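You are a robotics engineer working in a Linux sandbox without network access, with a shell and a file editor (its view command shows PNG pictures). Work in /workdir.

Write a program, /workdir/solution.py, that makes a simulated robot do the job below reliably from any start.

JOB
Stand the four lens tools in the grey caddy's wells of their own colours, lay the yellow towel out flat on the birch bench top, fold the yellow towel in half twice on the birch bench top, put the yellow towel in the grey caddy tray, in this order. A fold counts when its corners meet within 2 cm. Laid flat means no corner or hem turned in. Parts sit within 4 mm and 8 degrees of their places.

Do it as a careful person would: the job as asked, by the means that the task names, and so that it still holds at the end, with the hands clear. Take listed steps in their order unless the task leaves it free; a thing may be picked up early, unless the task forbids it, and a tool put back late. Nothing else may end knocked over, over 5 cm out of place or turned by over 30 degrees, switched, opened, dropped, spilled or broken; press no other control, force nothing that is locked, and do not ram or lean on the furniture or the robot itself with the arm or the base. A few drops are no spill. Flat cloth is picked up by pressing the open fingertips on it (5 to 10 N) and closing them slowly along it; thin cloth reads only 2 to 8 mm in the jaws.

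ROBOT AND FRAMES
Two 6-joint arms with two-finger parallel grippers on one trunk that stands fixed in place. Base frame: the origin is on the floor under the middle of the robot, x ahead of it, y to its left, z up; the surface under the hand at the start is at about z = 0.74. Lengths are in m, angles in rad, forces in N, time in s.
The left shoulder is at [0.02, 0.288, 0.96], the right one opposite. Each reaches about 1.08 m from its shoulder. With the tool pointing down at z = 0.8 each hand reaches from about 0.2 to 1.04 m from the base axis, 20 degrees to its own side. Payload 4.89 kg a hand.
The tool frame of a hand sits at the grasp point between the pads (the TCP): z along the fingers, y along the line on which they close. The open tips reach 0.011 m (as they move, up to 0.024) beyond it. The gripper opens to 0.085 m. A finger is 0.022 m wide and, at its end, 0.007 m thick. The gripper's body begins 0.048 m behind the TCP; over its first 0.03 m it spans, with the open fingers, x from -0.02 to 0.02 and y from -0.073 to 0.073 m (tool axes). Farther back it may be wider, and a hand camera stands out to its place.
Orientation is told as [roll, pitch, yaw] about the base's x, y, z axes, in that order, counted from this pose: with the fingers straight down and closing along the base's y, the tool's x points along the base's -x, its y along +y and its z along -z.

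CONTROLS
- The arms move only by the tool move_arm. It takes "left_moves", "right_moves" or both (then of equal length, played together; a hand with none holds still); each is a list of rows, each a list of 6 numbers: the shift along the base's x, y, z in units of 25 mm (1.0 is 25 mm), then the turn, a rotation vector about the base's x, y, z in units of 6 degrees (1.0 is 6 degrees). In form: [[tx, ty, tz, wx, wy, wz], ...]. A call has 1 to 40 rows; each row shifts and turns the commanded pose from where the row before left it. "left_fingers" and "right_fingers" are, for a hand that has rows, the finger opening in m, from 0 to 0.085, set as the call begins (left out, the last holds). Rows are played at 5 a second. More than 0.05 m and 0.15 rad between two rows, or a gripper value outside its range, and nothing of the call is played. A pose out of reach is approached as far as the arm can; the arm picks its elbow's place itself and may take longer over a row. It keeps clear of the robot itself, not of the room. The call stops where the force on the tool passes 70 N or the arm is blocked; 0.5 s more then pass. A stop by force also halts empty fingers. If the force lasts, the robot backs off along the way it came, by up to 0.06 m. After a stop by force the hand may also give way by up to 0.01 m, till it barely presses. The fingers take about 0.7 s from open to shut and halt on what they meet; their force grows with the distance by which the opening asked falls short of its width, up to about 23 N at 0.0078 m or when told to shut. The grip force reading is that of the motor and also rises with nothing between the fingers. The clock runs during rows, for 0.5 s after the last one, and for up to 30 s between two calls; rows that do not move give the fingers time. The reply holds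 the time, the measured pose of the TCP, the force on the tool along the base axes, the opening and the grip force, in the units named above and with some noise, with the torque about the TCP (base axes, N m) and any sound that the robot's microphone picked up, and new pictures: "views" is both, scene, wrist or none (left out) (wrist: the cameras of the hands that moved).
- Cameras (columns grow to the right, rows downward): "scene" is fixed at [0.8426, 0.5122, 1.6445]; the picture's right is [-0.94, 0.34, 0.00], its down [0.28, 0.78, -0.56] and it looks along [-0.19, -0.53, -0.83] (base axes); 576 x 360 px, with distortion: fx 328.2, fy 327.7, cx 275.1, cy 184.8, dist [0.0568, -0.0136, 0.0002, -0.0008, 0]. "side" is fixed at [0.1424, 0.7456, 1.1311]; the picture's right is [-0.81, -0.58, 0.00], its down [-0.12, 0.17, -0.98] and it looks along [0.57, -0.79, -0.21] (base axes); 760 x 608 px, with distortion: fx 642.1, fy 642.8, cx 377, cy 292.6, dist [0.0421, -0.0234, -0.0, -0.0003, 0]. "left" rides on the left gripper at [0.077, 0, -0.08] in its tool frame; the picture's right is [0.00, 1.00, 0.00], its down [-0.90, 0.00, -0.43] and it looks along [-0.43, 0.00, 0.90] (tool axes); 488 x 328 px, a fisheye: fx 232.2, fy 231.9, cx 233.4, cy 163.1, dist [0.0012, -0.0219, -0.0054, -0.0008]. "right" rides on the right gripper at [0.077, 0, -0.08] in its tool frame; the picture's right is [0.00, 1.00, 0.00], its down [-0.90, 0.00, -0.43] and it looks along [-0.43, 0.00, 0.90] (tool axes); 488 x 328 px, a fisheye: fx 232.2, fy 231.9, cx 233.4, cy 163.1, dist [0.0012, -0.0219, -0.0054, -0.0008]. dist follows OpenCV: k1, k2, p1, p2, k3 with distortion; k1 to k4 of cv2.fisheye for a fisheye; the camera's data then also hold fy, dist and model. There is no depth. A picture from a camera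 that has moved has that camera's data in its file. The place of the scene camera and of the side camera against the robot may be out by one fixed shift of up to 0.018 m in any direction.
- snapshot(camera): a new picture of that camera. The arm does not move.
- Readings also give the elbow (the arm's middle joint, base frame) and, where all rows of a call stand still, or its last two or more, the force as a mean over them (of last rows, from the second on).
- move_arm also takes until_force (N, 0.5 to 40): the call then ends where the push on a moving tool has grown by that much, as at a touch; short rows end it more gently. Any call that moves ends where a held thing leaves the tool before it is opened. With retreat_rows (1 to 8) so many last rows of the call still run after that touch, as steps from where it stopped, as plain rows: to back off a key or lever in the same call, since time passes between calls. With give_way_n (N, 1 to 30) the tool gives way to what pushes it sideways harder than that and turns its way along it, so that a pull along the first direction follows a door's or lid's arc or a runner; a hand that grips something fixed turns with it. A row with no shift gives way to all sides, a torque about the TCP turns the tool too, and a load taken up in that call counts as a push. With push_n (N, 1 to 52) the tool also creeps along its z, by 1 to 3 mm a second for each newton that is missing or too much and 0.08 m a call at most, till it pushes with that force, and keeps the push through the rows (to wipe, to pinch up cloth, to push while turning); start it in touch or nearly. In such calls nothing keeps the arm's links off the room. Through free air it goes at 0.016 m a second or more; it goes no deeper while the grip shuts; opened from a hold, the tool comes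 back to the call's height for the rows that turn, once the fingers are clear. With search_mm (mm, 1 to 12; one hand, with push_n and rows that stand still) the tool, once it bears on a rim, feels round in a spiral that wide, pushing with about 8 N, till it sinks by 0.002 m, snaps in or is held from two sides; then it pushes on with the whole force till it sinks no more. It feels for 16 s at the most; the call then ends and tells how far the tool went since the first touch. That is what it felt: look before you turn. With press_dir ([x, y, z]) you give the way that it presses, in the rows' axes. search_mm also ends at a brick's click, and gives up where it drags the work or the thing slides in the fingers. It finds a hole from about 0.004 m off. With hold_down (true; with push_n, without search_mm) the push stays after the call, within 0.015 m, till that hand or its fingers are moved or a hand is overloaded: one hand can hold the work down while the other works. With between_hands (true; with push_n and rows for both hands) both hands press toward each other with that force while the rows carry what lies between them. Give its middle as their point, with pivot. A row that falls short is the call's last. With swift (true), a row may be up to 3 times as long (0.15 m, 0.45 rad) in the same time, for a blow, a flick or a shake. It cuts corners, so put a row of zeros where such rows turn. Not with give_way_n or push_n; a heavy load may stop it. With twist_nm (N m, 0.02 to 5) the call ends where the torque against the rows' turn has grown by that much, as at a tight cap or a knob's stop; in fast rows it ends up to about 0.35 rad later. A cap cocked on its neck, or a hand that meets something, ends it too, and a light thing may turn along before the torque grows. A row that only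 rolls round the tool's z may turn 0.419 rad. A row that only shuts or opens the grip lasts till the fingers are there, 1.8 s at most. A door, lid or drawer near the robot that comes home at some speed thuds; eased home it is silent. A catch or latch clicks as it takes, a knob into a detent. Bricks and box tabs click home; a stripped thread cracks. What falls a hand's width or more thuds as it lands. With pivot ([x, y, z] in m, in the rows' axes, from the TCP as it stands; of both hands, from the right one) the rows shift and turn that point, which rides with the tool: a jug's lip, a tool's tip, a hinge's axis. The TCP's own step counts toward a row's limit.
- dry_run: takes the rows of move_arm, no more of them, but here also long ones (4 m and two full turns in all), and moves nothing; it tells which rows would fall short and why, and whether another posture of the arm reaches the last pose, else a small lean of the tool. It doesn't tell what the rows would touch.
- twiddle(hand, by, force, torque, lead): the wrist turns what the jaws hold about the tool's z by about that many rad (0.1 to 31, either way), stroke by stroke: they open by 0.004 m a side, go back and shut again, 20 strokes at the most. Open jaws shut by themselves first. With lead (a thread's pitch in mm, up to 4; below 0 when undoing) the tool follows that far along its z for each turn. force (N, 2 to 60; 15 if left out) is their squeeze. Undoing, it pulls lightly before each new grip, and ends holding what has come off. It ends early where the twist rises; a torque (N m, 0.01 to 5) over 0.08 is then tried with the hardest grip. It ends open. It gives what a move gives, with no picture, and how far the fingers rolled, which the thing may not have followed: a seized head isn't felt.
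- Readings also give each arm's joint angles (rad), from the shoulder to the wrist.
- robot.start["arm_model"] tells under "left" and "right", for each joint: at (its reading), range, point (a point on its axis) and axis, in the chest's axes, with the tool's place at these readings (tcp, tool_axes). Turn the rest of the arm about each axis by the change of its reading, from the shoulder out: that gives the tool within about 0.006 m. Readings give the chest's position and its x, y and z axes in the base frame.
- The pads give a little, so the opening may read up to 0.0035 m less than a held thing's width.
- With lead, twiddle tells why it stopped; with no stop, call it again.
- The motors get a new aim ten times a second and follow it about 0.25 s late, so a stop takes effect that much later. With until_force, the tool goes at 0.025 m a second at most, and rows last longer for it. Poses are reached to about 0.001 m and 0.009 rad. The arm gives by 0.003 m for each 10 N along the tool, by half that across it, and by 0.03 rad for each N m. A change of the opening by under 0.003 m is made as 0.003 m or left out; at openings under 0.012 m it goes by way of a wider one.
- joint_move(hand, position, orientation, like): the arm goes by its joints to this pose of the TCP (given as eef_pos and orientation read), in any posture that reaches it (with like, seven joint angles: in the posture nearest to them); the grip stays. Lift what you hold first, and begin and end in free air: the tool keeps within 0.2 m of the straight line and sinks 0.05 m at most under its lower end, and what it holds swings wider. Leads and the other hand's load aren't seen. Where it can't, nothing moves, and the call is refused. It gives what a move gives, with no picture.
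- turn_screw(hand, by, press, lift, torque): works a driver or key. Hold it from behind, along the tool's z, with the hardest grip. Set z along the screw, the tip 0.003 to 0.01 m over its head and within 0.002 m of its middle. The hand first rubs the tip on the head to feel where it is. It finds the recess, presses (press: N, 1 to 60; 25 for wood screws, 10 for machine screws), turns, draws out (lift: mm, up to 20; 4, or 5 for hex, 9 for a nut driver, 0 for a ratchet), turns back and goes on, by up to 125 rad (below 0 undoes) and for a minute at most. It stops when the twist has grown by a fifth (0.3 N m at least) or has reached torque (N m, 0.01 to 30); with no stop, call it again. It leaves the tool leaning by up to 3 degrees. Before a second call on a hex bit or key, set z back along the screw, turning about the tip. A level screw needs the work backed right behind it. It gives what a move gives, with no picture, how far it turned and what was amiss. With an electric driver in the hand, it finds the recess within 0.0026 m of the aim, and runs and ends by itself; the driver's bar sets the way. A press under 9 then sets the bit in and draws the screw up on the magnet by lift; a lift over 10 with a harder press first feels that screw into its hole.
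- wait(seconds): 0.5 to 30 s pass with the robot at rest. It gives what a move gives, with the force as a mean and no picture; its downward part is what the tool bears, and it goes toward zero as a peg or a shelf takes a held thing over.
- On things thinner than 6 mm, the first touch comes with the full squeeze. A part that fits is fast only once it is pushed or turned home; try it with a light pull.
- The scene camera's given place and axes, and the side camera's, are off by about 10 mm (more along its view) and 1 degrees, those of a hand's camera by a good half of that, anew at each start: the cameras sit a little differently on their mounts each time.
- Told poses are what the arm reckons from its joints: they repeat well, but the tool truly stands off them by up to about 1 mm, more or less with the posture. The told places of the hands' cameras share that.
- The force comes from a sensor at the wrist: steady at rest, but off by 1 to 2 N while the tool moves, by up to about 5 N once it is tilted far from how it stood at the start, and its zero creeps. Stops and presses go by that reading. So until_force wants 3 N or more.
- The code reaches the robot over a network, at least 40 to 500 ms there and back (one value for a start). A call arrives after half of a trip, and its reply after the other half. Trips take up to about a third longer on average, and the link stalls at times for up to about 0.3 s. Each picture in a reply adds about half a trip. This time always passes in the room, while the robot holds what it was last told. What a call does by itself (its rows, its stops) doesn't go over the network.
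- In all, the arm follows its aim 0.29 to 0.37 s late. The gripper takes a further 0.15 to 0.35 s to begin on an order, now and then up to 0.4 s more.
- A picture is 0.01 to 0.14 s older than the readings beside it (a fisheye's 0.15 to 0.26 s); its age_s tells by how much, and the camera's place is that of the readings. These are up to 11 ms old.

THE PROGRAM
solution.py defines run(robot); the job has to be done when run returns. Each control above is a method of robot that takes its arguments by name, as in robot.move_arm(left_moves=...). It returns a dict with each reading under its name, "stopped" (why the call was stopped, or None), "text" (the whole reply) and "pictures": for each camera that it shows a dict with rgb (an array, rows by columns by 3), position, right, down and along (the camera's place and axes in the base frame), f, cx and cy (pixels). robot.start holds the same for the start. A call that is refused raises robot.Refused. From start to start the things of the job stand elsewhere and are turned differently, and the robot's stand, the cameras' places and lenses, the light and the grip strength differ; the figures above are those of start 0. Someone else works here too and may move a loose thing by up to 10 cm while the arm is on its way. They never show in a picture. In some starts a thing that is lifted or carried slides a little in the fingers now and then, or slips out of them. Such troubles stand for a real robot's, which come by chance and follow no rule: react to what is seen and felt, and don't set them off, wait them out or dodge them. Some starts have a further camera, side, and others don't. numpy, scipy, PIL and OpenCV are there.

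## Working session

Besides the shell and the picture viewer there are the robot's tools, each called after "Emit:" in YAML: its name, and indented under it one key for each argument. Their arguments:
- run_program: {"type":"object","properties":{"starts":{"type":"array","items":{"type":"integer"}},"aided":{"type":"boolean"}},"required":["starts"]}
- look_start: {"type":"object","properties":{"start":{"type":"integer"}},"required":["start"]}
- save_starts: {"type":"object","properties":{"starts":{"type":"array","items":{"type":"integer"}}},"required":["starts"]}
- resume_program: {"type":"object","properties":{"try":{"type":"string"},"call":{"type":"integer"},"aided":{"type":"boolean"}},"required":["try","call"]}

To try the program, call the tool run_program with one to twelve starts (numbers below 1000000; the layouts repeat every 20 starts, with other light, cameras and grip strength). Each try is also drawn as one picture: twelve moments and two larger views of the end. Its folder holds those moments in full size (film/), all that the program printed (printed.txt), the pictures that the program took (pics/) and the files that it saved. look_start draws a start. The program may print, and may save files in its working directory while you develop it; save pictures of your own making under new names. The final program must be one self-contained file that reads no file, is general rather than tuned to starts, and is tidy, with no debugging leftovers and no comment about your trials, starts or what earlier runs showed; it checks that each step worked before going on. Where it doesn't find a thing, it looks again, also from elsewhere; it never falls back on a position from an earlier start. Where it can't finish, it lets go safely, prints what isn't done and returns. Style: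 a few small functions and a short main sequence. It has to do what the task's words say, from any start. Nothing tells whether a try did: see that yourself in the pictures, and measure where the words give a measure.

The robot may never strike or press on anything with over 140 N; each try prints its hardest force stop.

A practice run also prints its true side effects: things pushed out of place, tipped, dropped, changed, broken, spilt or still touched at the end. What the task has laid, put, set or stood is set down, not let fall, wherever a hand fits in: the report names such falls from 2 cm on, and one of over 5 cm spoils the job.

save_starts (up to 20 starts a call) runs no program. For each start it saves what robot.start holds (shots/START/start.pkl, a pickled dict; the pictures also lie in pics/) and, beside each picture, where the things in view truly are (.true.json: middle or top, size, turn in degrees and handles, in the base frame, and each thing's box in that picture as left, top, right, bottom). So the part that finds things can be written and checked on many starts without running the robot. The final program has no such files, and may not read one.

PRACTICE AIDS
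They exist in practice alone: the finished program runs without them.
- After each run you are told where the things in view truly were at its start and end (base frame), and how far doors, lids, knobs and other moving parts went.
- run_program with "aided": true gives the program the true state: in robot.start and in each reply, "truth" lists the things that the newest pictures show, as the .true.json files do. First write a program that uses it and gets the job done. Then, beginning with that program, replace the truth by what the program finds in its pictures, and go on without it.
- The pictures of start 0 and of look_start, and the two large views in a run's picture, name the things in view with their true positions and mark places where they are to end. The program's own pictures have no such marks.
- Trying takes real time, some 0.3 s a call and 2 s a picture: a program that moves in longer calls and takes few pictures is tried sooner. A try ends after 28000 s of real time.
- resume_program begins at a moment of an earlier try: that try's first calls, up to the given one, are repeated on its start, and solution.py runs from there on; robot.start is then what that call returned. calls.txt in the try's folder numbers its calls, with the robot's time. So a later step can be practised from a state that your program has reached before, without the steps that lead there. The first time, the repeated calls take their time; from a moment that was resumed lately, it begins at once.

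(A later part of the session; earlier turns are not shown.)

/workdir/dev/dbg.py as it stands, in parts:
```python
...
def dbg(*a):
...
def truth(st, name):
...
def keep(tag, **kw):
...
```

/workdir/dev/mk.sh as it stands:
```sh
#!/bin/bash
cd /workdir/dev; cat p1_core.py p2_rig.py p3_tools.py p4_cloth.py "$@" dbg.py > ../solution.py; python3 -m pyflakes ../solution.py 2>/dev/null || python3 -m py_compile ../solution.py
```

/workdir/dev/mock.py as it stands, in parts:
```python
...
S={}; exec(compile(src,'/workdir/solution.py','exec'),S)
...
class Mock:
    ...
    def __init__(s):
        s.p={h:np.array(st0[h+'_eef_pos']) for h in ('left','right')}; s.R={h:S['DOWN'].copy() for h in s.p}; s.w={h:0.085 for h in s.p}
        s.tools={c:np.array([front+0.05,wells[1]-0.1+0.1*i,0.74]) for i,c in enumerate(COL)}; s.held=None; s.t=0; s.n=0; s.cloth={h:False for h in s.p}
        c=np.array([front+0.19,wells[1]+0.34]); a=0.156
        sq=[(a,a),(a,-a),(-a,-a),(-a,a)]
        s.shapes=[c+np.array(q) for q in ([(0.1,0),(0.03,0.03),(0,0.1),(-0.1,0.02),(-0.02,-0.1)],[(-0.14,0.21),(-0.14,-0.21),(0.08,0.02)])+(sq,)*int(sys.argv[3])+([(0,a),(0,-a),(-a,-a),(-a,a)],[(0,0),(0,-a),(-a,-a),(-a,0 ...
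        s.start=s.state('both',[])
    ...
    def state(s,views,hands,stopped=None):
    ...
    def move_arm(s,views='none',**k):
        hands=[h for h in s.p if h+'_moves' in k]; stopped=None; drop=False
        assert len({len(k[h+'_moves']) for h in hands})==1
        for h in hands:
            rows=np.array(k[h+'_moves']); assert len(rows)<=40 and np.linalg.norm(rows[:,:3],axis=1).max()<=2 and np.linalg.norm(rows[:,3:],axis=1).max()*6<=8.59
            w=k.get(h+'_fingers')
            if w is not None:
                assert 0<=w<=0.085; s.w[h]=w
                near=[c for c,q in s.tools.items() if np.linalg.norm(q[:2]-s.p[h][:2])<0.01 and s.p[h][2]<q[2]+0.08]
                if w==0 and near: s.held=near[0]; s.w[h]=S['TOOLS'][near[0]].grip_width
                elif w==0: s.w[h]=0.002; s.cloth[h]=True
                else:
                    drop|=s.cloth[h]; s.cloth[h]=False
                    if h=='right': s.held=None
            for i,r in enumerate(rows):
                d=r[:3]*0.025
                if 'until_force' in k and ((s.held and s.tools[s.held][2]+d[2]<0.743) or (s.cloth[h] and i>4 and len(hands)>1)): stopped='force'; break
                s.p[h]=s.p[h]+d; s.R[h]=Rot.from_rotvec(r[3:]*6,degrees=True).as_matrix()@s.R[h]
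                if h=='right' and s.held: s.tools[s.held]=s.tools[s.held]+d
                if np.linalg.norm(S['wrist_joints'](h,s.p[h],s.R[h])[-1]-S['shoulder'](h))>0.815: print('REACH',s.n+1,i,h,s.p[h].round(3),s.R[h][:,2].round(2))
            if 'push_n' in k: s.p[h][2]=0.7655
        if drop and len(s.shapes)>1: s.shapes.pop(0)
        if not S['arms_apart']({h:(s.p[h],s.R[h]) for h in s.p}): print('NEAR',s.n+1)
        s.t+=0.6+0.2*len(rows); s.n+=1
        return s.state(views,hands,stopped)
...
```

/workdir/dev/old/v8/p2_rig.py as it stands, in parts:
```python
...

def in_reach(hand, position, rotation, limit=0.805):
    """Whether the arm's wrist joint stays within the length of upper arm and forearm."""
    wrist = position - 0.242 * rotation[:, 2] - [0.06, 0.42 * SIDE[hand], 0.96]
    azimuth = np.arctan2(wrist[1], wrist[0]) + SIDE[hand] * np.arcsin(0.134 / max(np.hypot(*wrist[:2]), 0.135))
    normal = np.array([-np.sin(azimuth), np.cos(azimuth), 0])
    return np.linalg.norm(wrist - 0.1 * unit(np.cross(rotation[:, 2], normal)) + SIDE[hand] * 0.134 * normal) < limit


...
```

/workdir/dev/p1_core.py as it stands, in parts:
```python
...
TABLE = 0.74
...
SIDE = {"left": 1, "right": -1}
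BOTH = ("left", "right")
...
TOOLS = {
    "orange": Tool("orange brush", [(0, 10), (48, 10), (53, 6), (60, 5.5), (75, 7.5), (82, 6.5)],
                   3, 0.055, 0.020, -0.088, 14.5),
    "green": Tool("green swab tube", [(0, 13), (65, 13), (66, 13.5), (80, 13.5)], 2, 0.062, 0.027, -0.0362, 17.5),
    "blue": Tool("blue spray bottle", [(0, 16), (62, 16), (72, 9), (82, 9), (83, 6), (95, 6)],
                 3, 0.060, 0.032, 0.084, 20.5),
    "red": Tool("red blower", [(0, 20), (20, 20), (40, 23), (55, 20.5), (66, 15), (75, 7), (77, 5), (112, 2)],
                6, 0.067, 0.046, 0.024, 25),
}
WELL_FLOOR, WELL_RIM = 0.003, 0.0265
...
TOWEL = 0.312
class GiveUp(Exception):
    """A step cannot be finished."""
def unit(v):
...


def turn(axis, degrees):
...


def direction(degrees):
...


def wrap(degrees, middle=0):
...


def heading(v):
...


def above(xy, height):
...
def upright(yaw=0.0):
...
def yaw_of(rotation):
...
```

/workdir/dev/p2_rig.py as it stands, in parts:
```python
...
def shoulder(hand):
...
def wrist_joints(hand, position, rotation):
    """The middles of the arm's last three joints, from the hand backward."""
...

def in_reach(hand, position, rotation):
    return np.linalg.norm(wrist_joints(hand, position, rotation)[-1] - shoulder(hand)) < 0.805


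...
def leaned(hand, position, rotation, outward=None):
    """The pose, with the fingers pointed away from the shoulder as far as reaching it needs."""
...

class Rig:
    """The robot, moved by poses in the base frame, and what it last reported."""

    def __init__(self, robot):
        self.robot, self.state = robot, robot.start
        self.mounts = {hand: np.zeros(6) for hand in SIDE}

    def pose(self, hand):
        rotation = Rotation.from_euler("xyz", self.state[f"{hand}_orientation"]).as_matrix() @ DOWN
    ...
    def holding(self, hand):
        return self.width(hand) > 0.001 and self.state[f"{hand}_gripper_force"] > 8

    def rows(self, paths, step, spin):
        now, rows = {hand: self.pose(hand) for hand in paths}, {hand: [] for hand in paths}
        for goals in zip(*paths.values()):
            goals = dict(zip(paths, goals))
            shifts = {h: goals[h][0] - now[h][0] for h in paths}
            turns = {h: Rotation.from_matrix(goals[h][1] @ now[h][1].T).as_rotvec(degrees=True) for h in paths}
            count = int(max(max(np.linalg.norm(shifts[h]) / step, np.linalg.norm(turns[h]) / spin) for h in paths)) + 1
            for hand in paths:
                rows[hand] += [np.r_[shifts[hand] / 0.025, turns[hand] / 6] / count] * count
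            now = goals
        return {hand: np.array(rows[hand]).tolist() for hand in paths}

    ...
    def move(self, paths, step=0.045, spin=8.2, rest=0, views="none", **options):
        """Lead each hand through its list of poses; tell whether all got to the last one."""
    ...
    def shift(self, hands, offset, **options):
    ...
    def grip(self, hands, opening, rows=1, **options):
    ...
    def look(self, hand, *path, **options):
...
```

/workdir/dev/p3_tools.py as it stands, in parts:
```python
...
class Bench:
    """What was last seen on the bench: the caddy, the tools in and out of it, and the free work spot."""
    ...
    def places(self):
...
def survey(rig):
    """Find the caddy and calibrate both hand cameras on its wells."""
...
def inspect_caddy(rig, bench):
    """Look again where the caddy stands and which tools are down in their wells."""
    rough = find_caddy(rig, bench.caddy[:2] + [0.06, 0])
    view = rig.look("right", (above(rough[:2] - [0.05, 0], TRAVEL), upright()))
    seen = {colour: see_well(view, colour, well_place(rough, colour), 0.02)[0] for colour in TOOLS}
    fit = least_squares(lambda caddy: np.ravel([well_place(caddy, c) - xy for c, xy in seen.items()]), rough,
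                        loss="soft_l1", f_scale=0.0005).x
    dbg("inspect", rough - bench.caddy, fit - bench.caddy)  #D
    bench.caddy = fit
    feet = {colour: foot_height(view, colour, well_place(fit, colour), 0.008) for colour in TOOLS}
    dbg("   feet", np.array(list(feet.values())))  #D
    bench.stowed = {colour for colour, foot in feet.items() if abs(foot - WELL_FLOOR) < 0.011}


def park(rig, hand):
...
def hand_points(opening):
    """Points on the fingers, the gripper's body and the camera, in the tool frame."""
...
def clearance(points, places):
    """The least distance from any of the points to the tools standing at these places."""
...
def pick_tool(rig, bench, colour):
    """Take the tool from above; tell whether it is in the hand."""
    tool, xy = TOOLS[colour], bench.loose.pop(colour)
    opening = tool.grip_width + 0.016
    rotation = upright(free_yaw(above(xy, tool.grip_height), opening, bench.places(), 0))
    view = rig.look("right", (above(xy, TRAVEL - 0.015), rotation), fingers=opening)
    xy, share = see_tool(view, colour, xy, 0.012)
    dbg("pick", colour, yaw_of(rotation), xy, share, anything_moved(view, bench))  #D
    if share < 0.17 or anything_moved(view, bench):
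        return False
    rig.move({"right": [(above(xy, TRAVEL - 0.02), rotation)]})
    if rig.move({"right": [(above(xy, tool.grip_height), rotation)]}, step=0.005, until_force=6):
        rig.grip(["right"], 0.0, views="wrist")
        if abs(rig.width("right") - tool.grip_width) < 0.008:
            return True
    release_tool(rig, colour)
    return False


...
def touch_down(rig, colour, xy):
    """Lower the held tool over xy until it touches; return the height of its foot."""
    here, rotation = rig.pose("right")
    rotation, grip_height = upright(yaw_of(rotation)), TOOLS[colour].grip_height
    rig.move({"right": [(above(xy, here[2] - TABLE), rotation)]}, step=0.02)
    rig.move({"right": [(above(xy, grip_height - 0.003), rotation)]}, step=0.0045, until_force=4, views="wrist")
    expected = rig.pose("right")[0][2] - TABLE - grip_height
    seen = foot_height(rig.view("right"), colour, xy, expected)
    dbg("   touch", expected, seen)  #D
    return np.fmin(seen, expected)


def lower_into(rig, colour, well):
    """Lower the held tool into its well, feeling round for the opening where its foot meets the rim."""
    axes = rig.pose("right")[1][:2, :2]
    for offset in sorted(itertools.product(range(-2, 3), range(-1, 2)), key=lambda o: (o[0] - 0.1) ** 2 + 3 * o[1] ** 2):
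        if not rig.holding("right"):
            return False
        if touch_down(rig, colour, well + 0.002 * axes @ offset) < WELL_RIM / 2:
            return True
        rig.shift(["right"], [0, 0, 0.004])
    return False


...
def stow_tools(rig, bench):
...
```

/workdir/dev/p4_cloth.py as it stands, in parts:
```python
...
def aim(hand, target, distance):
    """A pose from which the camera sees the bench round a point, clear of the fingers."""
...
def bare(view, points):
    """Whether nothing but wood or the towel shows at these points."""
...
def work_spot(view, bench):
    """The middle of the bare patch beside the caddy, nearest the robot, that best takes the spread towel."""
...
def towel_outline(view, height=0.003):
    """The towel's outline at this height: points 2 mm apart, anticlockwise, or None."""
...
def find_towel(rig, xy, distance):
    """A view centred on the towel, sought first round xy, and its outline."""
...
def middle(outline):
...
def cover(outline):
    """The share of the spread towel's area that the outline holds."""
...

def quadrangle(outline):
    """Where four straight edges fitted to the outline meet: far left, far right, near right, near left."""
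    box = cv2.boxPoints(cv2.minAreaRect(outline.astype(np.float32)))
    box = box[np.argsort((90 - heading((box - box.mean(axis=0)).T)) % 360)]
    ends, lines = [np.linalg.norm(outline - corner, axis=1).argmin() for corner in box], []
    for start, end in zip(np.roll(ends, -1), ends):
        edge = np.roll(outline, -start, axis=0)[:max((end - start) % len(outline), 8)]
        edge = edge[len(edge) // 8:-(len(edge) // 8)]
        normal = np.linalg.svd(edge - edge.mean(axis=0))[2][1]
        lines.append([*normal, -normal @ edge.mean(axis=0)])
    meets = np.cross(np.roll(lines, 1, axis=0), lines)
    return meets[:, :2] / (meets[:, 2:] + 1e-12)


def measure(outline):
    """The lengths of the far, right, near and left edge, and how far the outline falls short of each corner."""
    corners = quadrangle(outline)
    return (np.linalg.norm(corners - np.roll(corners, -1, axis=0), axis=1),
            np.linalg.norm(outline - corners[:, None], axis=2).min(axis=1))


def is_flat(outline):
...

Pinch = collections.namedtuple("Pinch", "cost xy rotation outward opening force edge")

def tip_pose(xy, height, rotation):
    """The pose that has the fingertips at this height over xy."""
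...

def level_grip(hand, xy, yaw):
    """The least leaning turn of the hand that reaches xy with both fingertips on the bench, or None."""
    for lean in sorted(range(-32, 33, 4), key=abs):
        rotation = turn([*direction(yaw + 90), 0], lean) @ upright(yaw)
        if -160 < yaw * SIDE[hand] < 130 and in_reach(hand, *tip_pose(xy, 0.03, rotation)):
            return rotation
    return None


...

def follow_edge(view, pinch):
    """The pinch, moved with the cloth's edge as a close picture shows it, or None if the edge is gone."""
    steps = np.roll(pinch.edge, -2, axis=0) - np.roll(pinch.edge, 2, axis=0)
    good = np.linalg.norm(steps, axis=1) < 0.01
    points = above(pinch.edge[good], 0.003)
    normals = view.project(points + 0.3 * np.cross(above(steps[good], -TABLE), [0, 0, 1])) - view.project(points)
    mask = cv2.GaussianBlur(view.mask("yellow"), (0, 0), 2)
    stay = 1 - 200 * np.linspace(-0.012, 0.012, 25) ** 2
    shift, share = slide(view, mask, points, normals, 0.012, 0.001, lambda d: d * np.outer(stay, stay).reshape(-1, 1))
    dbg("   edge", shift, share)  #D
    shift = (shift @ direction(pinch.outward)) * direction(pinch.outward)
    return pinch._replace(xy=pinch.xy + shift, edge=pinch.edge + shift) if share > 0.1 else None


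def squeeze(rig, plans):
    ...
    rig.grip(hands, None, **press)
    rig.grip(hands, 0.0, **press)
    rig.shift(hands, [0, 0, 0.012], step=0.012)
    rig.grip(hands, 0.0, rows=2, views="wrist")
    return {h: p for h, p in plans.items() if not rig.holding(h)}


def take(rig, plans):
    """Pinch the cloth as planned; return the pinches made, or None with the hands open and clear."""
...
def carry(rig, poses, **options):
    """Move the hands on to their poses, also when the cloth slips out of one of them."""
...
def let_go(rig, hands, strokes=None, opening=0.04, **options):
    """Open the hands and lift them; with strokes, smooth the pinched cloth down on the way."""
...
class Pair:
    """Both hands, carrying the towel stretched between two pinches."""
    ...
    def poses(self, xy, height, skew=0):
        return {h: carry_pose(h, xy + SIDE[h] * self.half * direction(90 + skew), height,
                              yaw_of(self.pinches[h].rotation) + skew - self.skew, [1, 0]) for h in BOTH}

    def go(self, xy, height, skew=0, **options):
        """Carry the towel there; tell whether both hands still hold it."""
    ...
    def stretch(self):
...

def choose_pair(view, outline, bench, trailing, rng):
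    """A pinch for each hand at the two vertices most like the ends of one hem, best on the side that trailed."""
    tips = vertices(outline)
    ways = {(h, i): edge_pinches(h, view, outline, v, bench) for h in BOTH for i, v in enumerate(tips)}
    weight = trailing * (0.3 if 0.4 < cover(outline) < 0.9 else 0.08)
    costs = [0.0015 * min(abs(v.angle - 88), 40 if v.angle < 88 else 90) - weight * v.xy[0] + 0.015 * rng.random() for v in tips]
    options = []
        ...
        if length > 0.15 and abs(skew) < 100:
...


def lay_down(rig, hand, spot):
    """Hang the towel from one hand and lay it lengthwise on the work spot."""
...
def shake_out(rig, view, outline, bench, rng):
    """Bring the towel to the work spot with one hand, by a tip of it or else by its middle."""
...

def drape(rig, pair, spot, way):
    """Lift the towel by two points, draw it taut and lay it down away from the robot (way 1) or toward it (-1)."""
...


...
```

```bash
cd /workdir/dev; mkdir -p old/v9; cp p*.py e6.py old/v9/; python3 - <<'E'
import re
def sub(f,a,b,n=1):
    s=open(f).read(); assert s.count(a)>=1,(f,a); open(f,'w').write(s.replace(a,b) if n==0 else s.replace(a,b,n))
sub('p1_core.py','''                6, 0.067, 0.046, 0.024, 25),''','''                7, 0.067, 0.046, 0.024, 25),''')
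sub('p2_rig.py','''        return self.width(hand) > 0.001 and self.state[f"{hand}_gripper_force"] > 8''','''        return 0.001 < self.width(hand) < 0.05''')
sub('p3_tools.py','''if abs(foot - WELL_FLOOR) < 0.011}''','''if -0.005 < foot < WELL_RIM / 2}''')
sub('p3_tools.py','''        if abs(rig.width("right") - tool.grip_width) < 0.008:''','''        if 0.65 * tool.grip_width < rig.width("right") < tool.grip_width + 0.006:''')
sub('p3_tools.py','''    for offset in sorted(itertools.product(range(-2, 3), range(-1, 2)), key=lambda o: (o[0] - 0.1) ** 2 + 3 * o[1] ** 2):
        if not rig.holding("right"):
            return False
        if touch_down(rig, colour, well + 0.002 * axes @ offset) < WELL_RIM / 2:
            return True
        rig.shift(["right"], [0, 0, 0.004])
    return False''','''    lattice = [0.0016 * np.array([i + j / 2, 0.87 * j]) for i in range(-4, 5) for j in range(-2, 3)]
    for offset in sorted(lattice, key=lambda o: o[0] ** 2 + 2 * o[1] ** 2)[:23]:
        if not rig.holding("right"):
            return False
        if touch_down(rig, colour, well + axes @ offset) < WELL_RIM / 2:
            return True
    return False''')
sub('p3_tools.py','''    rig.move({"right": [(above(xy, here[2] - TABLE), rotation)]}, step=0.02)
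''','''    rig.move({"right": [(above(place, here[2] - TABLE + 0.004), rotation) for place in (here, xy)]}, step=0.02)
''')
f='p4_cloth.py'
sub(f,'''def quadrangle(outline):
    """Where four straight edges fitted to the outline meet: far left, far right, near right, near left."""''','''def quadrangle(outline, yaw=0):
    """Where four straight edges fitted to the outline meet: far left, far right, near right, near left along yaw."""''')
sub(f,'''np.argsort((90 - heading(''','''np.argsort((yaw + 90 - heading(''')
sub(f,'''def measure(outline):''','''def measure(outline, yaw=0):''')
sub(f,'''    corners = quadrangle(outline)
    return (np.linalg''','''    corners = quadrangle(outline, yaw)
    return (np.linalg''')
s=open(f).read()
a=s.index('def level_grip'); b=s.index('def follow_edge')
s=s[:a]+'''def splayed(yaw, splay):
    """The hand turned by yaw, its wrist leaning toward the camera's side."""
    return turn([*direction(yaw + 90), 0], -splay) @ upright(yaw)


def level_grip(hand, xy, yaw, splay=0):
    """The turn of the hand, nearest that splay, that reaches xy with both fingertips on the bench, or None."""
    for lean in sorted(range(-32, 33, 4), key=lambda lean: abs(lean - splay)):
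        if -172 < yaw * SIDE[hand] < 130 and in_reach(hand, *tip_pose(xy, 0.03, splayed(yaw, lean))):
            return splayed(yaw, lean)
    return None


def carry_pose(hand, xy, height, yaw, outward=None, splay=0):
    rotation = level_grip(hand, xy, yaw, splay) if height < 0.05 else None
    if rotation is None:
        rotation = leaned(hand, above(xy, height + 0.03), splayed(yaw, splay), outward)[1]
    return tip_pose(xy, height, rotation)


def pinch_at(hand, outline, xy, yaw, outward, opening, force=7, splay=0):
    """The pinch that closes on xy with the hand turned so, or None where it is out of reach."""
    rotation, distances = level_grip(hand, xy, yaw, splay), np.linalg.norm(outline - xy, axis=1)
    if rotation is None:
        return None
    cost = 0.002 * np.degrees(np.arccos(-rotation[2, 2].clip(-1, 1))) + 0.00003 * abs(yaw)
    return Pinch(cost, xy, rotation, outward, opening, force, outline[distances < distances.min() + 0.035], splay)


def has_room(pinch, view, bench):
    points = hand_points(pinch.opening + 0.006) @ pinch.rotation.T + tip_pose(pinch.xy, 0, pinch.rotation)[0]
    return bare(view, above(points[points[:, 2] < TABLE + 0.015], 0)).all() and clearance(points, bench.places()) > 0.008


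def edge_pinches(hand, view, outline, vertex, bench):
    """Ways to stand one fingertip on the cloth near a vertex and the other just beyond its edge."""
    opening, found = 0.042, []
    near = outline[np.linalg.norm(outline - vertex.xy, axis=1) < 0.04] - vertex.xy
    for swing in np.linspace(-1, 1, 5) * np.clip(min(vertex.angle, 180 - vertex.angle) / 2, 10, 45):
        along, across = direction(vertex.outward + swing), direction(vertex.outward + swing + 90)
        offset = 0.012 * swing / 45
        reach = (near[abs(near @ across - offset) < 0.0135] @ along).max() + 0.004 - opening / 2
        for yaw in wrap(heading(along) + np.array([-90, 90])):
            pinch = pinch_at(hand, outline, vertex.xy + offset * across + reach * along, yaw, heading(along), opening)
            if pinch and has_room(pinch, view, bench):
                found.append(pinch._replace(cost=pinch.cost + 0.0004 * abs(swing), rotation=turn([*across, 0], 2) @ pinch.rotation))
    return found


'''+s[b:]
s=s.replace('"cost xy rotation outward opening force edge"','"cost xy rotation outward opening force edge splay"')
s=s.replace('''    rig.grip(hands, 0.0, **press)
    rig.shift(hands, [0, 0, 0.012], step=0.012)
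    rig.grip(hands, 0.0, rows=2, views="wrist")
''','''    rig.grip(hands, 0.006, **press)
    rig.grip(hands, 0.0)
    rig.shift(hands, [0, 0, 0.012], step=0.012, views="wrist")
''')
s=s.replace('''        return {h: carry_pose(h, xy + SIDE[h] * self.half * direction(90 + skew), height,
                              yaw_of(self.pinches[h].rotation) + skew - self.skew, [1, 0]) for h in BOTH}''','''        return {h: carry_pose(h, xy + SIDE[h] * self.half * direction(90 + skew), height,
                              yaw_of(p.rotation) + skew - self.skew, [1, 0], p.splay) for h, p in self.pinches.items()}''')
s=s.replace('''def choose_pair(view, outline, bench, trailing, rng):
    """A pinch for each hand at the two vertices most like the ends of one hem, best on the side that trailed."""''','''def choose_pair(view, outline, bench, rng):
    """A pinch for each hand at the two vertices most like the ends of one hem, best on the far side."""''')
s=s.replace('weight = trailing * (0.3 if 0.4 < cover(outline) < 0.9 else 0.08)','weight = 0.3 if cover(outline) > 0.4 else 0.08')
a=s.index('def drape'); 
s=s[:a]+'''def drape(rig, pair, spot):
    """Lift the towel by two points, draw it taut and lay it down toward the robot, its other face up."""
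    pair.half -= 0.005
    if pair.go((pair.start + spot) / 2, 0.16, pair.skew / 2) and pair.go(spot - [0.03, 0], 0.35):
        pair.stretch()
        run_up = next((x for x in np.arange(P("sweep"), 0, -0.01)
                       if all(r[2, 2] < -0.52 for _, r in pair.poses(spot + [x, 0], 0.33).values())), 0)
        dbg("   way", -1, "run-up", run_up, "half", pair.half)  #D
        if all(map(rig.holding, BOTH)) and pair.go(spot + [run_up, 0], 0.33, rest=2):
            end = spot - [np.clip(0.305 - run_up, 0.135, 0.16), 0]
            pair.go(end + [0.035, 0], 0.04, step=0.03)
            pair.go(end, 0.004, step=0.015, views="wrist")
            return let_go(rig, BOTH, {h: P("wipe") * direction(135 * SIDE[h]) for h in BOTH})
    holders = [h for h in BOTH if rig.holding(h)]
    return lay_down(rig, holders[0], spot) if holders else let_go(rig, BOTH)


def stroke(rig, bench, hand, xy, outward, depth):
    """Sweep the shut fingertips outward over the towel's edge at xy, from so far within it."""
    start, end = xy - depth * direction(outward), xy + 0.035 * direction(outward)
    end[1] = max(end[1], bench.caddy[1] + 0.145)
    for yaw in sorted(wrap(outward + np.array([90, -90, 0, 180])), key=lambda a: (abs(a) > 100, abs(wrap(2 * (a - outward))) < 90, a * SIDE[hand])):
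        position, rotation = carry_pose(hand, end, P("level"), yaw)
        if clearance(hand_points(0) @ rotation.T + position, bench.places()) > 0.01:
            if rig.move({hand: [tip_pose(start, 0.05, rotation)]}, fingers=0.0):
                rig.move({hand: [tip_pose(start, P("level"), rotation), (position, rotation), tip_pose(end, 0.04, rotation)]}, step=0.012, views="wrist")
            return


def smooth(rig, bench, outline, fresh):
    """Stroke turned-in corners and hems outward while the other hand holds the towel down."""
    corners, gaps = quadrangle(outline), measure(outline)[1]
    centre = corners.mean(axis=0)
    for hand, other, own in (("left", "right", (3, 0)), ("right", "left", (2, 1))):
        strokes = []
        for i in own[:1] if fresh else own:
            short = [j for j in (-1, 1) if np.linalg.norm(corners[i] - corners[(i + j) % 4]) < 0.97 * TOWEL]
            if fresh or short or gaps[i] > 0.009:
                strokes.append((corners[i], heading(corners[i] - centre), max(0.07, 2 * gaps[i] + 0.035)))
            strokes += [(corners[i] + 0.09 * unit(corners[(i - j) % 4] - corners[i]), heading(corners[i] - corners[(i + j) % 4]), 0.07)
                        for j in short]
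        dbg("   smooth", hand, [(round(s[1]), round(s[2], 3)) for s in strokes])  #D
        if strokes:
            hold = centre - [0.02, 0.1 * SIDE[hand]]
            rig.move({other: [carry_pose(other, hold, 0.12, 0), carry_pose(other, hold, 0.01, 0)],
                      hand: [carry_pose(hand, centre + [-0.1, 0.15 * SIDE[hand]], 0.12, 0)] * 2}, fingers={other: 0.03, hand: 0.0})
            rig.grip([other], None, rows=4, push_n=8, press_dir=[0, 0, -1], hold_down=True)
            for xy, outward, depth in strokes:
                stroke(rig, bench, hand, xy, outward, depth)
            rig.shift(BOTH, [0, 0, 0.1])


def spread_towel(rig, bench, rng):
    """Drape and smooth the towel until it lies flat; return its outline."""
    smoothed, misses = 0, 0
    for _ in range(ROUNDS):
        shuffle_params()  #D
        view, outline = find_towel(rig, bench.spot, 0.52)
        bench.spot = work_spot(view, bench)
        dbg("ROUND cover %.2f" % cover(outline), is_flat(outline), *measure(outline), bench.spot - bench.caddy[:2], PARAMS)  #D
        keep("round", outline=outline, params=dict(PARAMS), way=-1)  #D
        placed = np.linalg.norm(middle(outline) - bench.spot) < 0.06
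        if is_flat(outline) and placed:
            keep("plan", outline=outline, plans={})  #D
            return outline
        check_time(rig)  #D
        sides, gaps = measure(outline)
        if placed and smoothed < 2 and cover(outline) > 0.75 and abs(sides / TOWEL - 0.92).max() < 0.17 and gaps.max() < 0.06:
            keep("plan", outline=outline, plans={})  #D
            smooth(rig, bench, outline, smoothed == 0)
            smoothed += 1
            continue
        plans = choose_pair(view, outline, bench, rng) if misses < 3 else None
        if plans is None:
            shake_out(rig, view, outline, bench, rng)
            smoothed, misses = 0, 0
            continue
        keep("plan", outline=outline, plans=plans)  #D
        if pinches := take(rig, plans):
            smoothed, misses = 0, 0
            drape(rig, Pair(rig, pinches), bench.spot)
        else:
            misses += 1
    raise GiveUp("the towel could not be laid flat")


# ---------------------------------------------------------------- folding the towel

def fold(rig, outline, layers, goal):
    """Lift the towel by both ends of its middle line and lay it down doubled at the goal; return its outline."""
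    start_yaw, yaw = (0, P("frame")) if layers == 1 else (P("frame") - 90, P("frame") - 90)
    ahead = direction(yaw) * (-1 if layers == 1 else 1)
    far_left, far_right, near_right, near_left = quadrangle(outline, start_yaw)
    share = 0.5 + (P("bias1") if layers == 1 else -P("bias2")) / TOWEL
    ends = {"left": near_left + share * (far_left - near_left), "right": near_right + share * (far_right - near_right)}
    across = heading(ends["left"] - ends["right"])
    plans = {h: pinch_at(h, outline, ends[h] - SIDE[h] * P("inset%d" % layers) * direction(across), across - 90 - 90 * SIDE[h],
                         across - 90 + 90 * SIDE[h], P("opening%d" % layers), P("force%d" % layers),
                         0 if layers == 1 else P("splay_" + h)) for h in BOTH}
    pinches = None not in plans.values() and take(rig, plans)
    if not pinches:
        return None
    widths = [rig.width(h) for h in BOTH]  #D
    pair = Pair(rig, pinches)
    pair.go(pair.start, 0.17, pair.skew, step=0.02, views="wrist")
    for offset, height in ((-0.08, 0.165), (0.06, 0.03), (0.085, 0.008)):
        pair.go(goal + offset * ahead, height, yaw, step=0.02, views="wrist")
    let_go(rig, BOTH, {h: P("wipe%d" % layers) * ahead for h in BOTH}, 0.025)
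    _, outline = find_towel(rig, goal, 0.4)
    sides, gaps = measure(outline, yaw)
    dbg("FOLD%d" % layers, sides, gaps, spread(rig, layers), widths, PARAMS)  #D
    keep("fold", stage=layers, outline=outline, params=dict(PARAMS))  #D
    return outline if abs(sides / TOWEL - [1 / layers, 0.5] * 2).max() < 0.08 else None


def put_in_tray(rig, bench, outline):
    """Draw the folded towel by its last crease over the rim into the tray; tell whether it lies there folded."""
    _, far_right, near_right, _ = quadrangle(outline, P("frame"))
    yaw, opening = heading(far_right - near_right), P("opening3")
    xy = (far_right + near_right) / 2 + (opening / 2 - P("gap3")) * direction(yaw + 90)
    plan = pinch_at("right", outline, xy, yaw, yaw - 90, opening, P("force3"))
    park(rig, "left")
    if not plan or not take(rig, {"right": plan}):
        return False
    width = rig.width("right")  #D
    tray, yaw = bench.tray()
    left, lift = direction(yaw + 90), P("lift3")
    for place, height in ((xy - 0.03 * left, lift), (tray + 0.13 * left, lift), (tray - 0.03 * left, lift), (tray - 0.06 * left, 0.016)):
        carry(rig, {"right": carry_pose("right", place, height, yaw)}, step=0.02, views="wrist")
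    let_go(rig, ["right"], {"right": -P("wipe3") * left}, 0.03)
    outline = towel_outline(rig.look("right", aim("right", tray, 0.33), fingers=0.085), 0.008)
    dbg("TRAY", *measure(outline), middle(outline) - tray, spread(rig, 2), width, PARAMS)  #D
    keep("fold", stage=3, outline=outline, params=dict(PARAMS))  #D
    return True
'''
s=s.replace("[1 / layers, 0.5] * 2","([1 / layers, 0.5] * 2)")
open(f,'w').write(s)
E
cat > e7.py <<'E'


ROUNDS, LIMIT = 24, 420
PARAMS = {}
CHOICES = dict(sweep=(0.2,), wipe=(0.02, 0.04), level=(0.003,), frame=(20,),
               bias1=(0.005,), inset1=(0.018,), opening1=(0.045,), force1=(7,), wipe1=(0.001, 0.03),
               bias2=(0.005,), inset2=(0.018,), opening2=(0.06,), force2=(10,), wipe2=(0.001, 0.03), splay_left=(4,), splay_right=(24,),
               opening3=(0.035, 0.05), gap3=(0.005,), force3=(7,), lift3=(0.06,), wipe3=(0.015,))
def P(name):
    return PARAMS[name]
def shuffle_params():
    PARAMS.update({k: v[RNG.integers(len(v))] for k, v in CHOICES.items()})
def check_time(rig):
    if rig.state["t"] > LIMIT: raise GiveUp("time")
def spread(rig, folds):
    t = rig.robot.truth.get("yellow towel")
    if not t: return None
    c = np.array(t["own_corners"]); d = sorted(round(1000 * np.linalg.norm(a - b)) for a, b in itertools.combinations(c, 2))
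    return "TRUE", (d[:2] if folds == 1 else d), t["top_z"]
def finish(rig, bench, outline):
    outline = fold(rig, outline, 1, bench.spot + [-0.02, 0.025])
    outline = outline if outline is None else fold(rig, outline, 2, bench.spot + [0.03, 0.025])
    return outline is not None and put_in_tray(rig, bench, outline)
def run(robot):
    global RNG
    RNG = np.random.default_rng(int(1e4 * abs(sum(robot.start["left_eef_pos"]) + 7 * sum(robot.start["right_eef_pos"]))) + SEED)
    shuffle_params()
    rig, rng = Rig(robot), np.random.default_rng(0)
    try:
        bench = survey(rig)
        stow_tools(rig, bench)
        keep("mounts", mounts=rig.mounts, caddy=bench.caddy)
        while True:
            check_time(rig)
            if finish(rig, bench, spread_towel(rig, bench, rng)):
                break
    except GiveUp as e:
        dbg("GIVEUP", e)
SEED = 2
E
cat > x4.py <<'E'
def run(robot):
    global RNG, LIMIT
    RNG = np.random.default_rng(1); LIMIT = 2000
    CHOICES.update(wipe1=(0.03,), wipe2=(0.03,), opening3=(0.035,))
    shuffle_params()
    rig, rng = Rig(robot), np.random.default_rng(0)
    rig.mounts = {'left': np.array([0.00100924, -0.01536631, 0.00406623, 0.00146131, -0.00052537, -0.01998995]), 'right': np.array([-0.0097922, -0.01077947, 0.00807591, 0.00554224, 0.00190692, -0.00270547])}
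    bench = Bench(np.array([0.7031964, -0.15105689, 0.00414321])); bench.stowed = set(TOOLS)
    keep("mounts", mounts=rig.mounts, caddy=bench.caddy)
    finish(rig, bench, spread_towel(rig, bench, rng))
E
python3 - <<'E'
s=open('/workdir/dev/mock.py').read()
s=s.replace("+([(0,a),(0,-a),(-a,-a),(-a,a)],[(0,0),(0,-a),(-a,-a),(-a,0)],","+(np.array([(a/2,a),(a/2,-a),(-a/2,-a),(-a/2,a)])@T+[-0.02,0.025],np.array(sq)/2@T+[0.03,0.025],")
s=s.replace("sq=[(a,a)","T=S['turn']([0,0,1],-20)[:2,:2]; sq=[(a,a)")
s=s.replace("elif w==0: s.w[h]=0.002; s.cloth[h]=True","elif w==0: s.cloth[h]=getattr(s,'pre',{}).get(h)==0.006; s.w[h]=0.002*s.cloth[h]")
s=s.replace("            for i,r in enumerate(rows):","                s.pre={**getattr(s,'pre',{}),h:w}\n            for i,r in enumerate(rows):")
s=s.replace("+(sq,)*int(sys.argv[3])","+([(a,a),(a,-a),(-a+0.03,-a),(-a+0.03,a)],)+(sq,)*int(sys.argv[3])")
open('/workdir/dev/mock.py','w').write(s)
E
./mk.sh e7.py; for p in "0.95 0.35" "0.75 0.15" "0.95 0.15" "0.75 0.35"; do python3 mock.py $p 1 2>&1 | tail -12; grep -E "^(ROUND|FOLD|TRAY|GIVE|   smooth)" /tmp/mock/dbg.txt | cut -c1-110; done
```

```text
REACH 111 2 left [0.992 0.256 0.906] [ 0.15 -0.03 -0.99]
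REACH 121 12 right [0.975 0.113 0.765] [ 0.82  0.48 -0.31]
NEAR 163
done
ROUND cover 0.19 False [0.1419, 0.1406, 0.1446, 0.1105] [0.0005, 0.0008, 0.0027, 0.0014] [0.0606, 0.3601] {'sw
ROUND cover 0.47 False [0.0858, 0.2375, 0.4192, 0.2564] [0.0012, 0.001, 0.0003, 0.0025] [0.0606, 0.3601] {'swe
ROUND cover 0.89 False [0.3102, 0.2796, 0.3105, 0.2812] [0.0038, 0.001, 0.0006, 0.001] [0.0606, 0.3601] {'swee
   smooth left [(132, 0.07), (180, 0.07)]
   smooth right [(-132, 0.07), (-180, 0.07)]
ROUND cover 0.89 False [0.3103, 0.2795, 0.3104, 0.281] [0.0037, 0.0009, 0.0005, 0.0005] [0.0606, 0.3601] {'swe
   smooth left [(132, 0.07), (-180, 0.07), (48, 0.07), (0, 0.07)]
   smooth right [(-132, 0.07), (-180, 0.07), (-48, 0.07), (0, 0.07)]
ROUND cover 0.89 False [0.3099, 0.2791, 0.3106, 0.2786] [0.0006, 0.0003, 0.0003, 0.0007] [0.0606, 0.3601] {'sw
ROUND cover 0.99 True [0.3099, 0.3093, 0.3107, 0.309] [0.0016, 0.0009, 0.0006, 0.002] [0.0606, 0.3601] {'sweep
FOLD1 [0.3097, 0.1557, 0.3105, 0.1547] [0.0005, 0.0019, 0.001, 0.0011] None [0.002, 0.002] {'sweep': 0.2, 'wip
FOLD2 [0.1553, 0.1564, 0.1549, 0.1556] [0.0005, 0.0016, 0.0011, 0.0009] None [0.002, 0.002] {'sweep': 0.2, 'wi
TRAY [0.1564, 0.1557, 0.1567, 0.1557] [0.0006, 0.0007, 0.0015, 0.0009] [0.0012, 0.0003] None 0.002 {'sweep': 0
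done
ROUND cover 0.19 False [0.1424, 0.1405, 0.1445, 0.1104] [0.0009, 0.0004, 0.0015, 0.0024] [0.0607, 0.3602] {'sw
ROUND cover 0.47 False [0.3178, 0.2571, 0.1627, 0.2907] [0.0007, 0.004, 0.0002, 0.0043] [0.0607, 0.3602] {'swe
ROUND cover 0.90 False [0.3096, 0.2823, 0.3112, 0.2814] [0.0012, 0.0032, 0.001, 0.0002] [0.0607, 0.3602] {'swe
   smooth left [(132, 0.07), (180, 0.07)]
   smooth right [(-132, 0.07), (-180, 0.07)]
ROUND cover 0.90 False [0.3096, 0.2823, 0.3112, 0.2812] [0.0012, 0.0032, 0.0011, 0.0002] [0.0607, 0.3602] {'sw
   smooth left [(132, 0.07), (180, 0.07), (48, 0.07), (0, 0.07)]
   smooth right [(-132, 0.07), (-180, 0.07), (-48, 0.07), (0, 0.07)]
ROUND cover 0.90 False [0.3096, 0.2823, 0.3112, 0.2813] [0.0012, 0.0031, 0.001, 0.0003] [0.0607, 0.3602] {'swe
ROUND cover 0.99 True [0.3094, 0.3119, 0.3116, 0.3115] [0.0009, 0.0021, 0.0014, 0.0027] [0.0607, 0.3602] {'swe
FOLD1 [0.3101, 0.1553, 0.31, 0.1551] [0.0018, 0.0012, 0.0011, 0.0014] None [0.002, 0.002] {'sweep': 0.2, 'wipe
FOLD2 [0.1551, 0.1563, 0.1548, 0.1556] [0.0009, 0.0014, 0.0013, 0.0007] None [0.002, 0.002] {'sweep': 0.2, 'wi
TRAY [0.1574, 0.1572, 0.1555, 0.1571] [0.001, 0.0007, 0.0011, 0.001] [0.0041, 0.0003] None 0.002 {'sweep': 0.2
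NEAR 162
NEAR 163
REACH 164 7 left [ 0.878 -0.003  0.96 ] [ 0.24  0.23 -0.94]
REACH 164 8 left [0.873 0.    0.967] [ 0.22  0.23 -0.95]
REACH 164 9 left [0.868 0.004 0.975] [ 0.19  0.22 -0.96]
REACH 164 10 left [0.863 0.007 0.982] [ 0.16  0.21 -0.96]
REACH 164 11 left [0.858 0.01  0.99 ] [ 0.14  0.2  -0.97]
REACH 164 12 left [0.853 0.013 0.997] [ 0.12  0.18 -0.98]
REACH 164 13 left [0.847 0.016 1.005] [ 0.1   0.16 -0.98]
REACH 164 14 left [0.842 0.019 1.012] [ 0.08  0.14 -0.99]
REACH 164 15 left [0.837 0.022 1.02 ] [ 0.07  0.11 -0.99]
done
ROUND cover 0.19 False [0.1418, 0.1397, 0.1443, 0.1095] [0.0007, 0.0007, 0.002, 0.0001] [0.0606, 0.3601] {'swe
ROUND cover 0.47 False [0.0776, 0.2497, 0.4187, 0.2473] [0.0005, 0.0002, 0.0021, 0.0038] [0.0606, 0.3601] {'sw
ROUND cover 0.89 False [0.3095, 0.2788, 0.3102, 0.2783] [0.0017, 0.001, 0.0016, 0.0008] [0.0606, 0.3601] {'swe
   smooth left [(132, 0.07), (180, 0.07)]
   smooth right [(-132, 0.07), (-180, 0.07)]
ROUND cover 0.89 False [0.3095, 0.2788, 0.3101, 0.2782] [0.0017, 0.0011, 0.0016, 0.0008] [0.0606, 0.3601] {'sw
   smooth left [(132, 0.07), (180, 0.07), (48, 0.07), (0, 0.07)]
   smooth right [(-132, 0.07), (180, 0.07), (-48, 0.07), (0, 0.07)]
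ROUND cover 0.89 False [0.3097, 0.2788, 0.31, 0.2783] [0.0009, 0.002, 0.0006, 0.0015] [0.0606, 0.3601] {'sweep
ROUND cover 0.98 True [0.3096, 0.3085, 0.3101, 0.308] [0.0018, 0.0017, 0.0013, 0.0003] [0.0606, 0.3601] {'swee
FOLD1 [0.3095, 0.1547, 0.3096, 0.1549] [0.0008, 0.0016, 0.0017, 0.0015] None [0.002, 0.002] {'sweep': 0.2, 'wi
FOLD2 [0.1544, 0.1561, 0.1553, 0.1555] [0.0015, 0.001, 0.0016, 0.0012] None [0.002, 0.002] {'sweep': 0.2, 'wip
TRAY [0.1565, 0.1567, 0.1568, 0.1567] [0.0007, 0.0009, 0.0012, 0.0006] [0.0025, 0.0002] None 0.002 {'sweep': 0
REACH 122 2 right [0.797 0.123 0.905] [ 0.    0.07 -1.  ]
done
ROUND cover 0.19 False [0.1424, 0.1412, 0.1448, 0.1098] [0.0005, 0.0005, 0.0012, 0.0016] [0.0606, 0.36] {'swee
ROUND cover 0.47 False [0.0779, 0.2493, 0.4197, 0.25] [0.0005, 0.001, 0.0027, 0.0012] [0.0606, 0.36] {'sweep':
ROUND cover 0.90 False [0.3106, 0.2823, 0.3097, 0.2821] [0.0009, 0.0029, 0.0008, 0.0009] [0.0606, 0.36] {'swee
   smooth left [(132, 0.07), (-180, 0.07)]
   smooth right [(-132, 0.07), (180, 0.07)]
ROUND cover 0.90 False [0.3104, 0.282, 0.3099, 0.2816] [0.001, 0.0007, 0.0007, 0.0006] [0.0606, 0.36] {'sweep'
   smooth left [(132, 0.07), (-180, 0.07), (48, 0.07), (0, 0.07)]
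   smooth right [(-132, 0.07), (180, 0.07), (-48, 0.07), (0, 0.07)]
ROUND cover 0.90 False [0.3106, 0.2825, 0.3098, 0.2821] [0.001, 0.0029, 0.0006, 0.0009] [0.0606, 0.36] {'sweep
ROUND cover 0.99 True [0.3103, 0.3121, 0.31, 0.3119] [0.0019, 0.0027, 0.001, 0.0014] [0.0606, 0.36] {'sweep': 
FOLD1 [0.3099, 0.1553, 0.3105, 0.1553] [0.0016, 0.0012, 0.0003, 0.0017] None [0.002, 0.002] {'sweep': 0.2, 'wi
FOLD2 [0.1554, 0.1562, 0.1553, 0.1557] [0.0018, 0.0017, 0.0014, 0.0009] None [0.002, 0.002] {'sweep': 0.2, 'wi
TRAY [0.1574, 0.1571, 0.1556, 0.1571] [0.0004, 0.0012, 0.0005, 0.0006] [0.004, 0.0001] None 0.002 {'sweep': 0.
```

```bash
cd /workdir/dev; grep -hE "fell short|would meet|out of reach|short" ../runs/019*/dbg.txt | cut -c1-330 | head -8; python3 - <<'E'
def sub(f,a,b):
    s=open(f).read(); assert s.count(a)==1,(f,a); open(f,'w').write(s.replace(a,b))
sub('p4_cloth.py','''        if clearance(hand_points(0) @ rotation.T + position, bench.places()) > 0.01:''','''        if rotation[2, 2] < -0.75 and clearance(hand_points(0) @ rotation.T + position, bench.places()) > 0.01:''')
sub('p2_rig.py','''        now, rows = {hand: self.pose(hand) for hand in paths}, {hand: [] for hand in paths}
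        for goals in zip(*paths.values()):
            goals = dict(zip(paths, goals))
''','''        now, rows = {hand: self.pose(hand) for hand in paths}, {hand: [] for hand in paths}
        for goals in within_reach(now, paths):
''')
sub('p2_rig.py','''class Rig:''','''def within_reach(now, paths):
    """The hands' poses in turn, with a leaning one put between two where the straight way is out of reach."""
    for goals in zip(*paths.values()):
        goals = dict(zip(paths, goals))
        halfway = {h: ((now[h][0] + p) / 2, Rotation.from_matrix([now[h][1], r]).mean().as_matrix())
                   for h, (p, r) in goals.items()}
        if not all(in_reach(h, *pose, 0.81) for h, pose in halfway.items()):
            yield {h: leaned(h, *pose) for h, pose in halfway.items()}
        yield goals
        now = goals


class Rig:''')
sub('p2_rig.py','''def in_reach(hand, position, rotation):
    return np.linalg.norm(wrist_joints(hand, position, rotation)[-1] - shoulder(hand)) < 0.805''','''def in_reach(hand, position, rotation, limit=0.805):
    return np.linalg.norm(wrist_joints(hand, position, rotation)[-1] - shoulder(hand)) < limit''')
E
./mk.sh e7.py; for p in "0.95 0.35" "0.95 0.15" "0.75 0.35"; do python3 mock.py $p 1 2>&1 | tail -12; done; ./mk.sh e7.py x4.py
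```

```text
REACH 111 2 left [0.992 0.256 0.906] [ 0.15 -0.03 -0.99]
NEAR 161
done
NEAR 160
NEAR 161
NEAR 162
NEAR 163
done
REACH 122 2 right [0.797 0.123 0.905] [ 0.    0.07 -1.  ]
done
```

Emit:
resume_program:
  try: "005_start8"
  call: 96
  aided: true

```text
start 8: the program ran to its end; ended at 440 s after 65 calls; force stops 0; side effects: none; picture: runs/021_start8/film.png
truly, at the start (base frame, m): blue spray bottle middle [0.616, -0.183, 0.787], turned 16.0 degrees; red blower middle [0.58, 0.147, 0.796], turned 15.0 degrees; green swab tube middle [0.636, -0.287, 0.78], turned -158.0 degrees; orange brush middle [0.598, -0.082, 0.781], turned -56.0 degrees; yellow towel middle [0.769, 0.212, 0.759], its own corners [[0.795, 0.225, 0.745], [0.88, 0.221, 0.757], [0.708, 0.121, 0.741], [0.648, 0.191, 0.741]], 26% lying open; birch bench top top [0.902, 0.35, 0.74], turned -90.0 degrees; grey caddy tray top [0.845, -0.15, 0.744], turned -90.0 degrees; grey caddy middle [0.817, -0.15, 0.753], turned -90.0 degrees; teal t-shirt middle [0.792, 0.563, 0.784], its own corners (two of the hem, then the upper outer ends) [[0.698, 0.555, 0.743], [0.802, 0.581, 0.742], [0.711, 0.434, 0.752], [0.723, 0.622, 0.741]], the middle of its top edge [0.902, 0.531, 0.745], 12% lying open
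truly, at the end (base frame, m): blue spray bottle middle [0.704, -0.067, 0.791], turned 16.0 degrees; red blower middle [0.705, -0.127, 0.8], turned -30.0 degrees; green swab tube middle [0.642, -0.171, 0.753], turned -147.0 degrees; orange brush middle [0.704, -0.237, 0.785], turned -63.0 degrees; yellow towel middle [0.789, 0.212, 0.753], its own corners [[0.846, 0.298, 0.741], [0.768, 0.319, 0.741], [0.756, 0.297, 0.741], [0.833, 0.278, 0.749]], 28% lying open; birch bench top top [0.902, 0.35, 0.74], turned -90.0 degrees; grey caddy tray top [0.845, -0.15, 0.744], turned -90.0 degrees; grey caddy middle [0.817, -0.15, 0.753], turned -90.0 degrees; teal t-shirt middle [0.792, 0.563, 0.784], its own corners (two of the hem, then the upper outer ends) [[0.698, 0.555, 0.743], [0.802, 0.581, 0.742], [0.711, 0.434, 0.752], [0.723, 0.622, 0.741]], the middle of its top edge [0.902, 0.531, 0.745], 12% lying open
```

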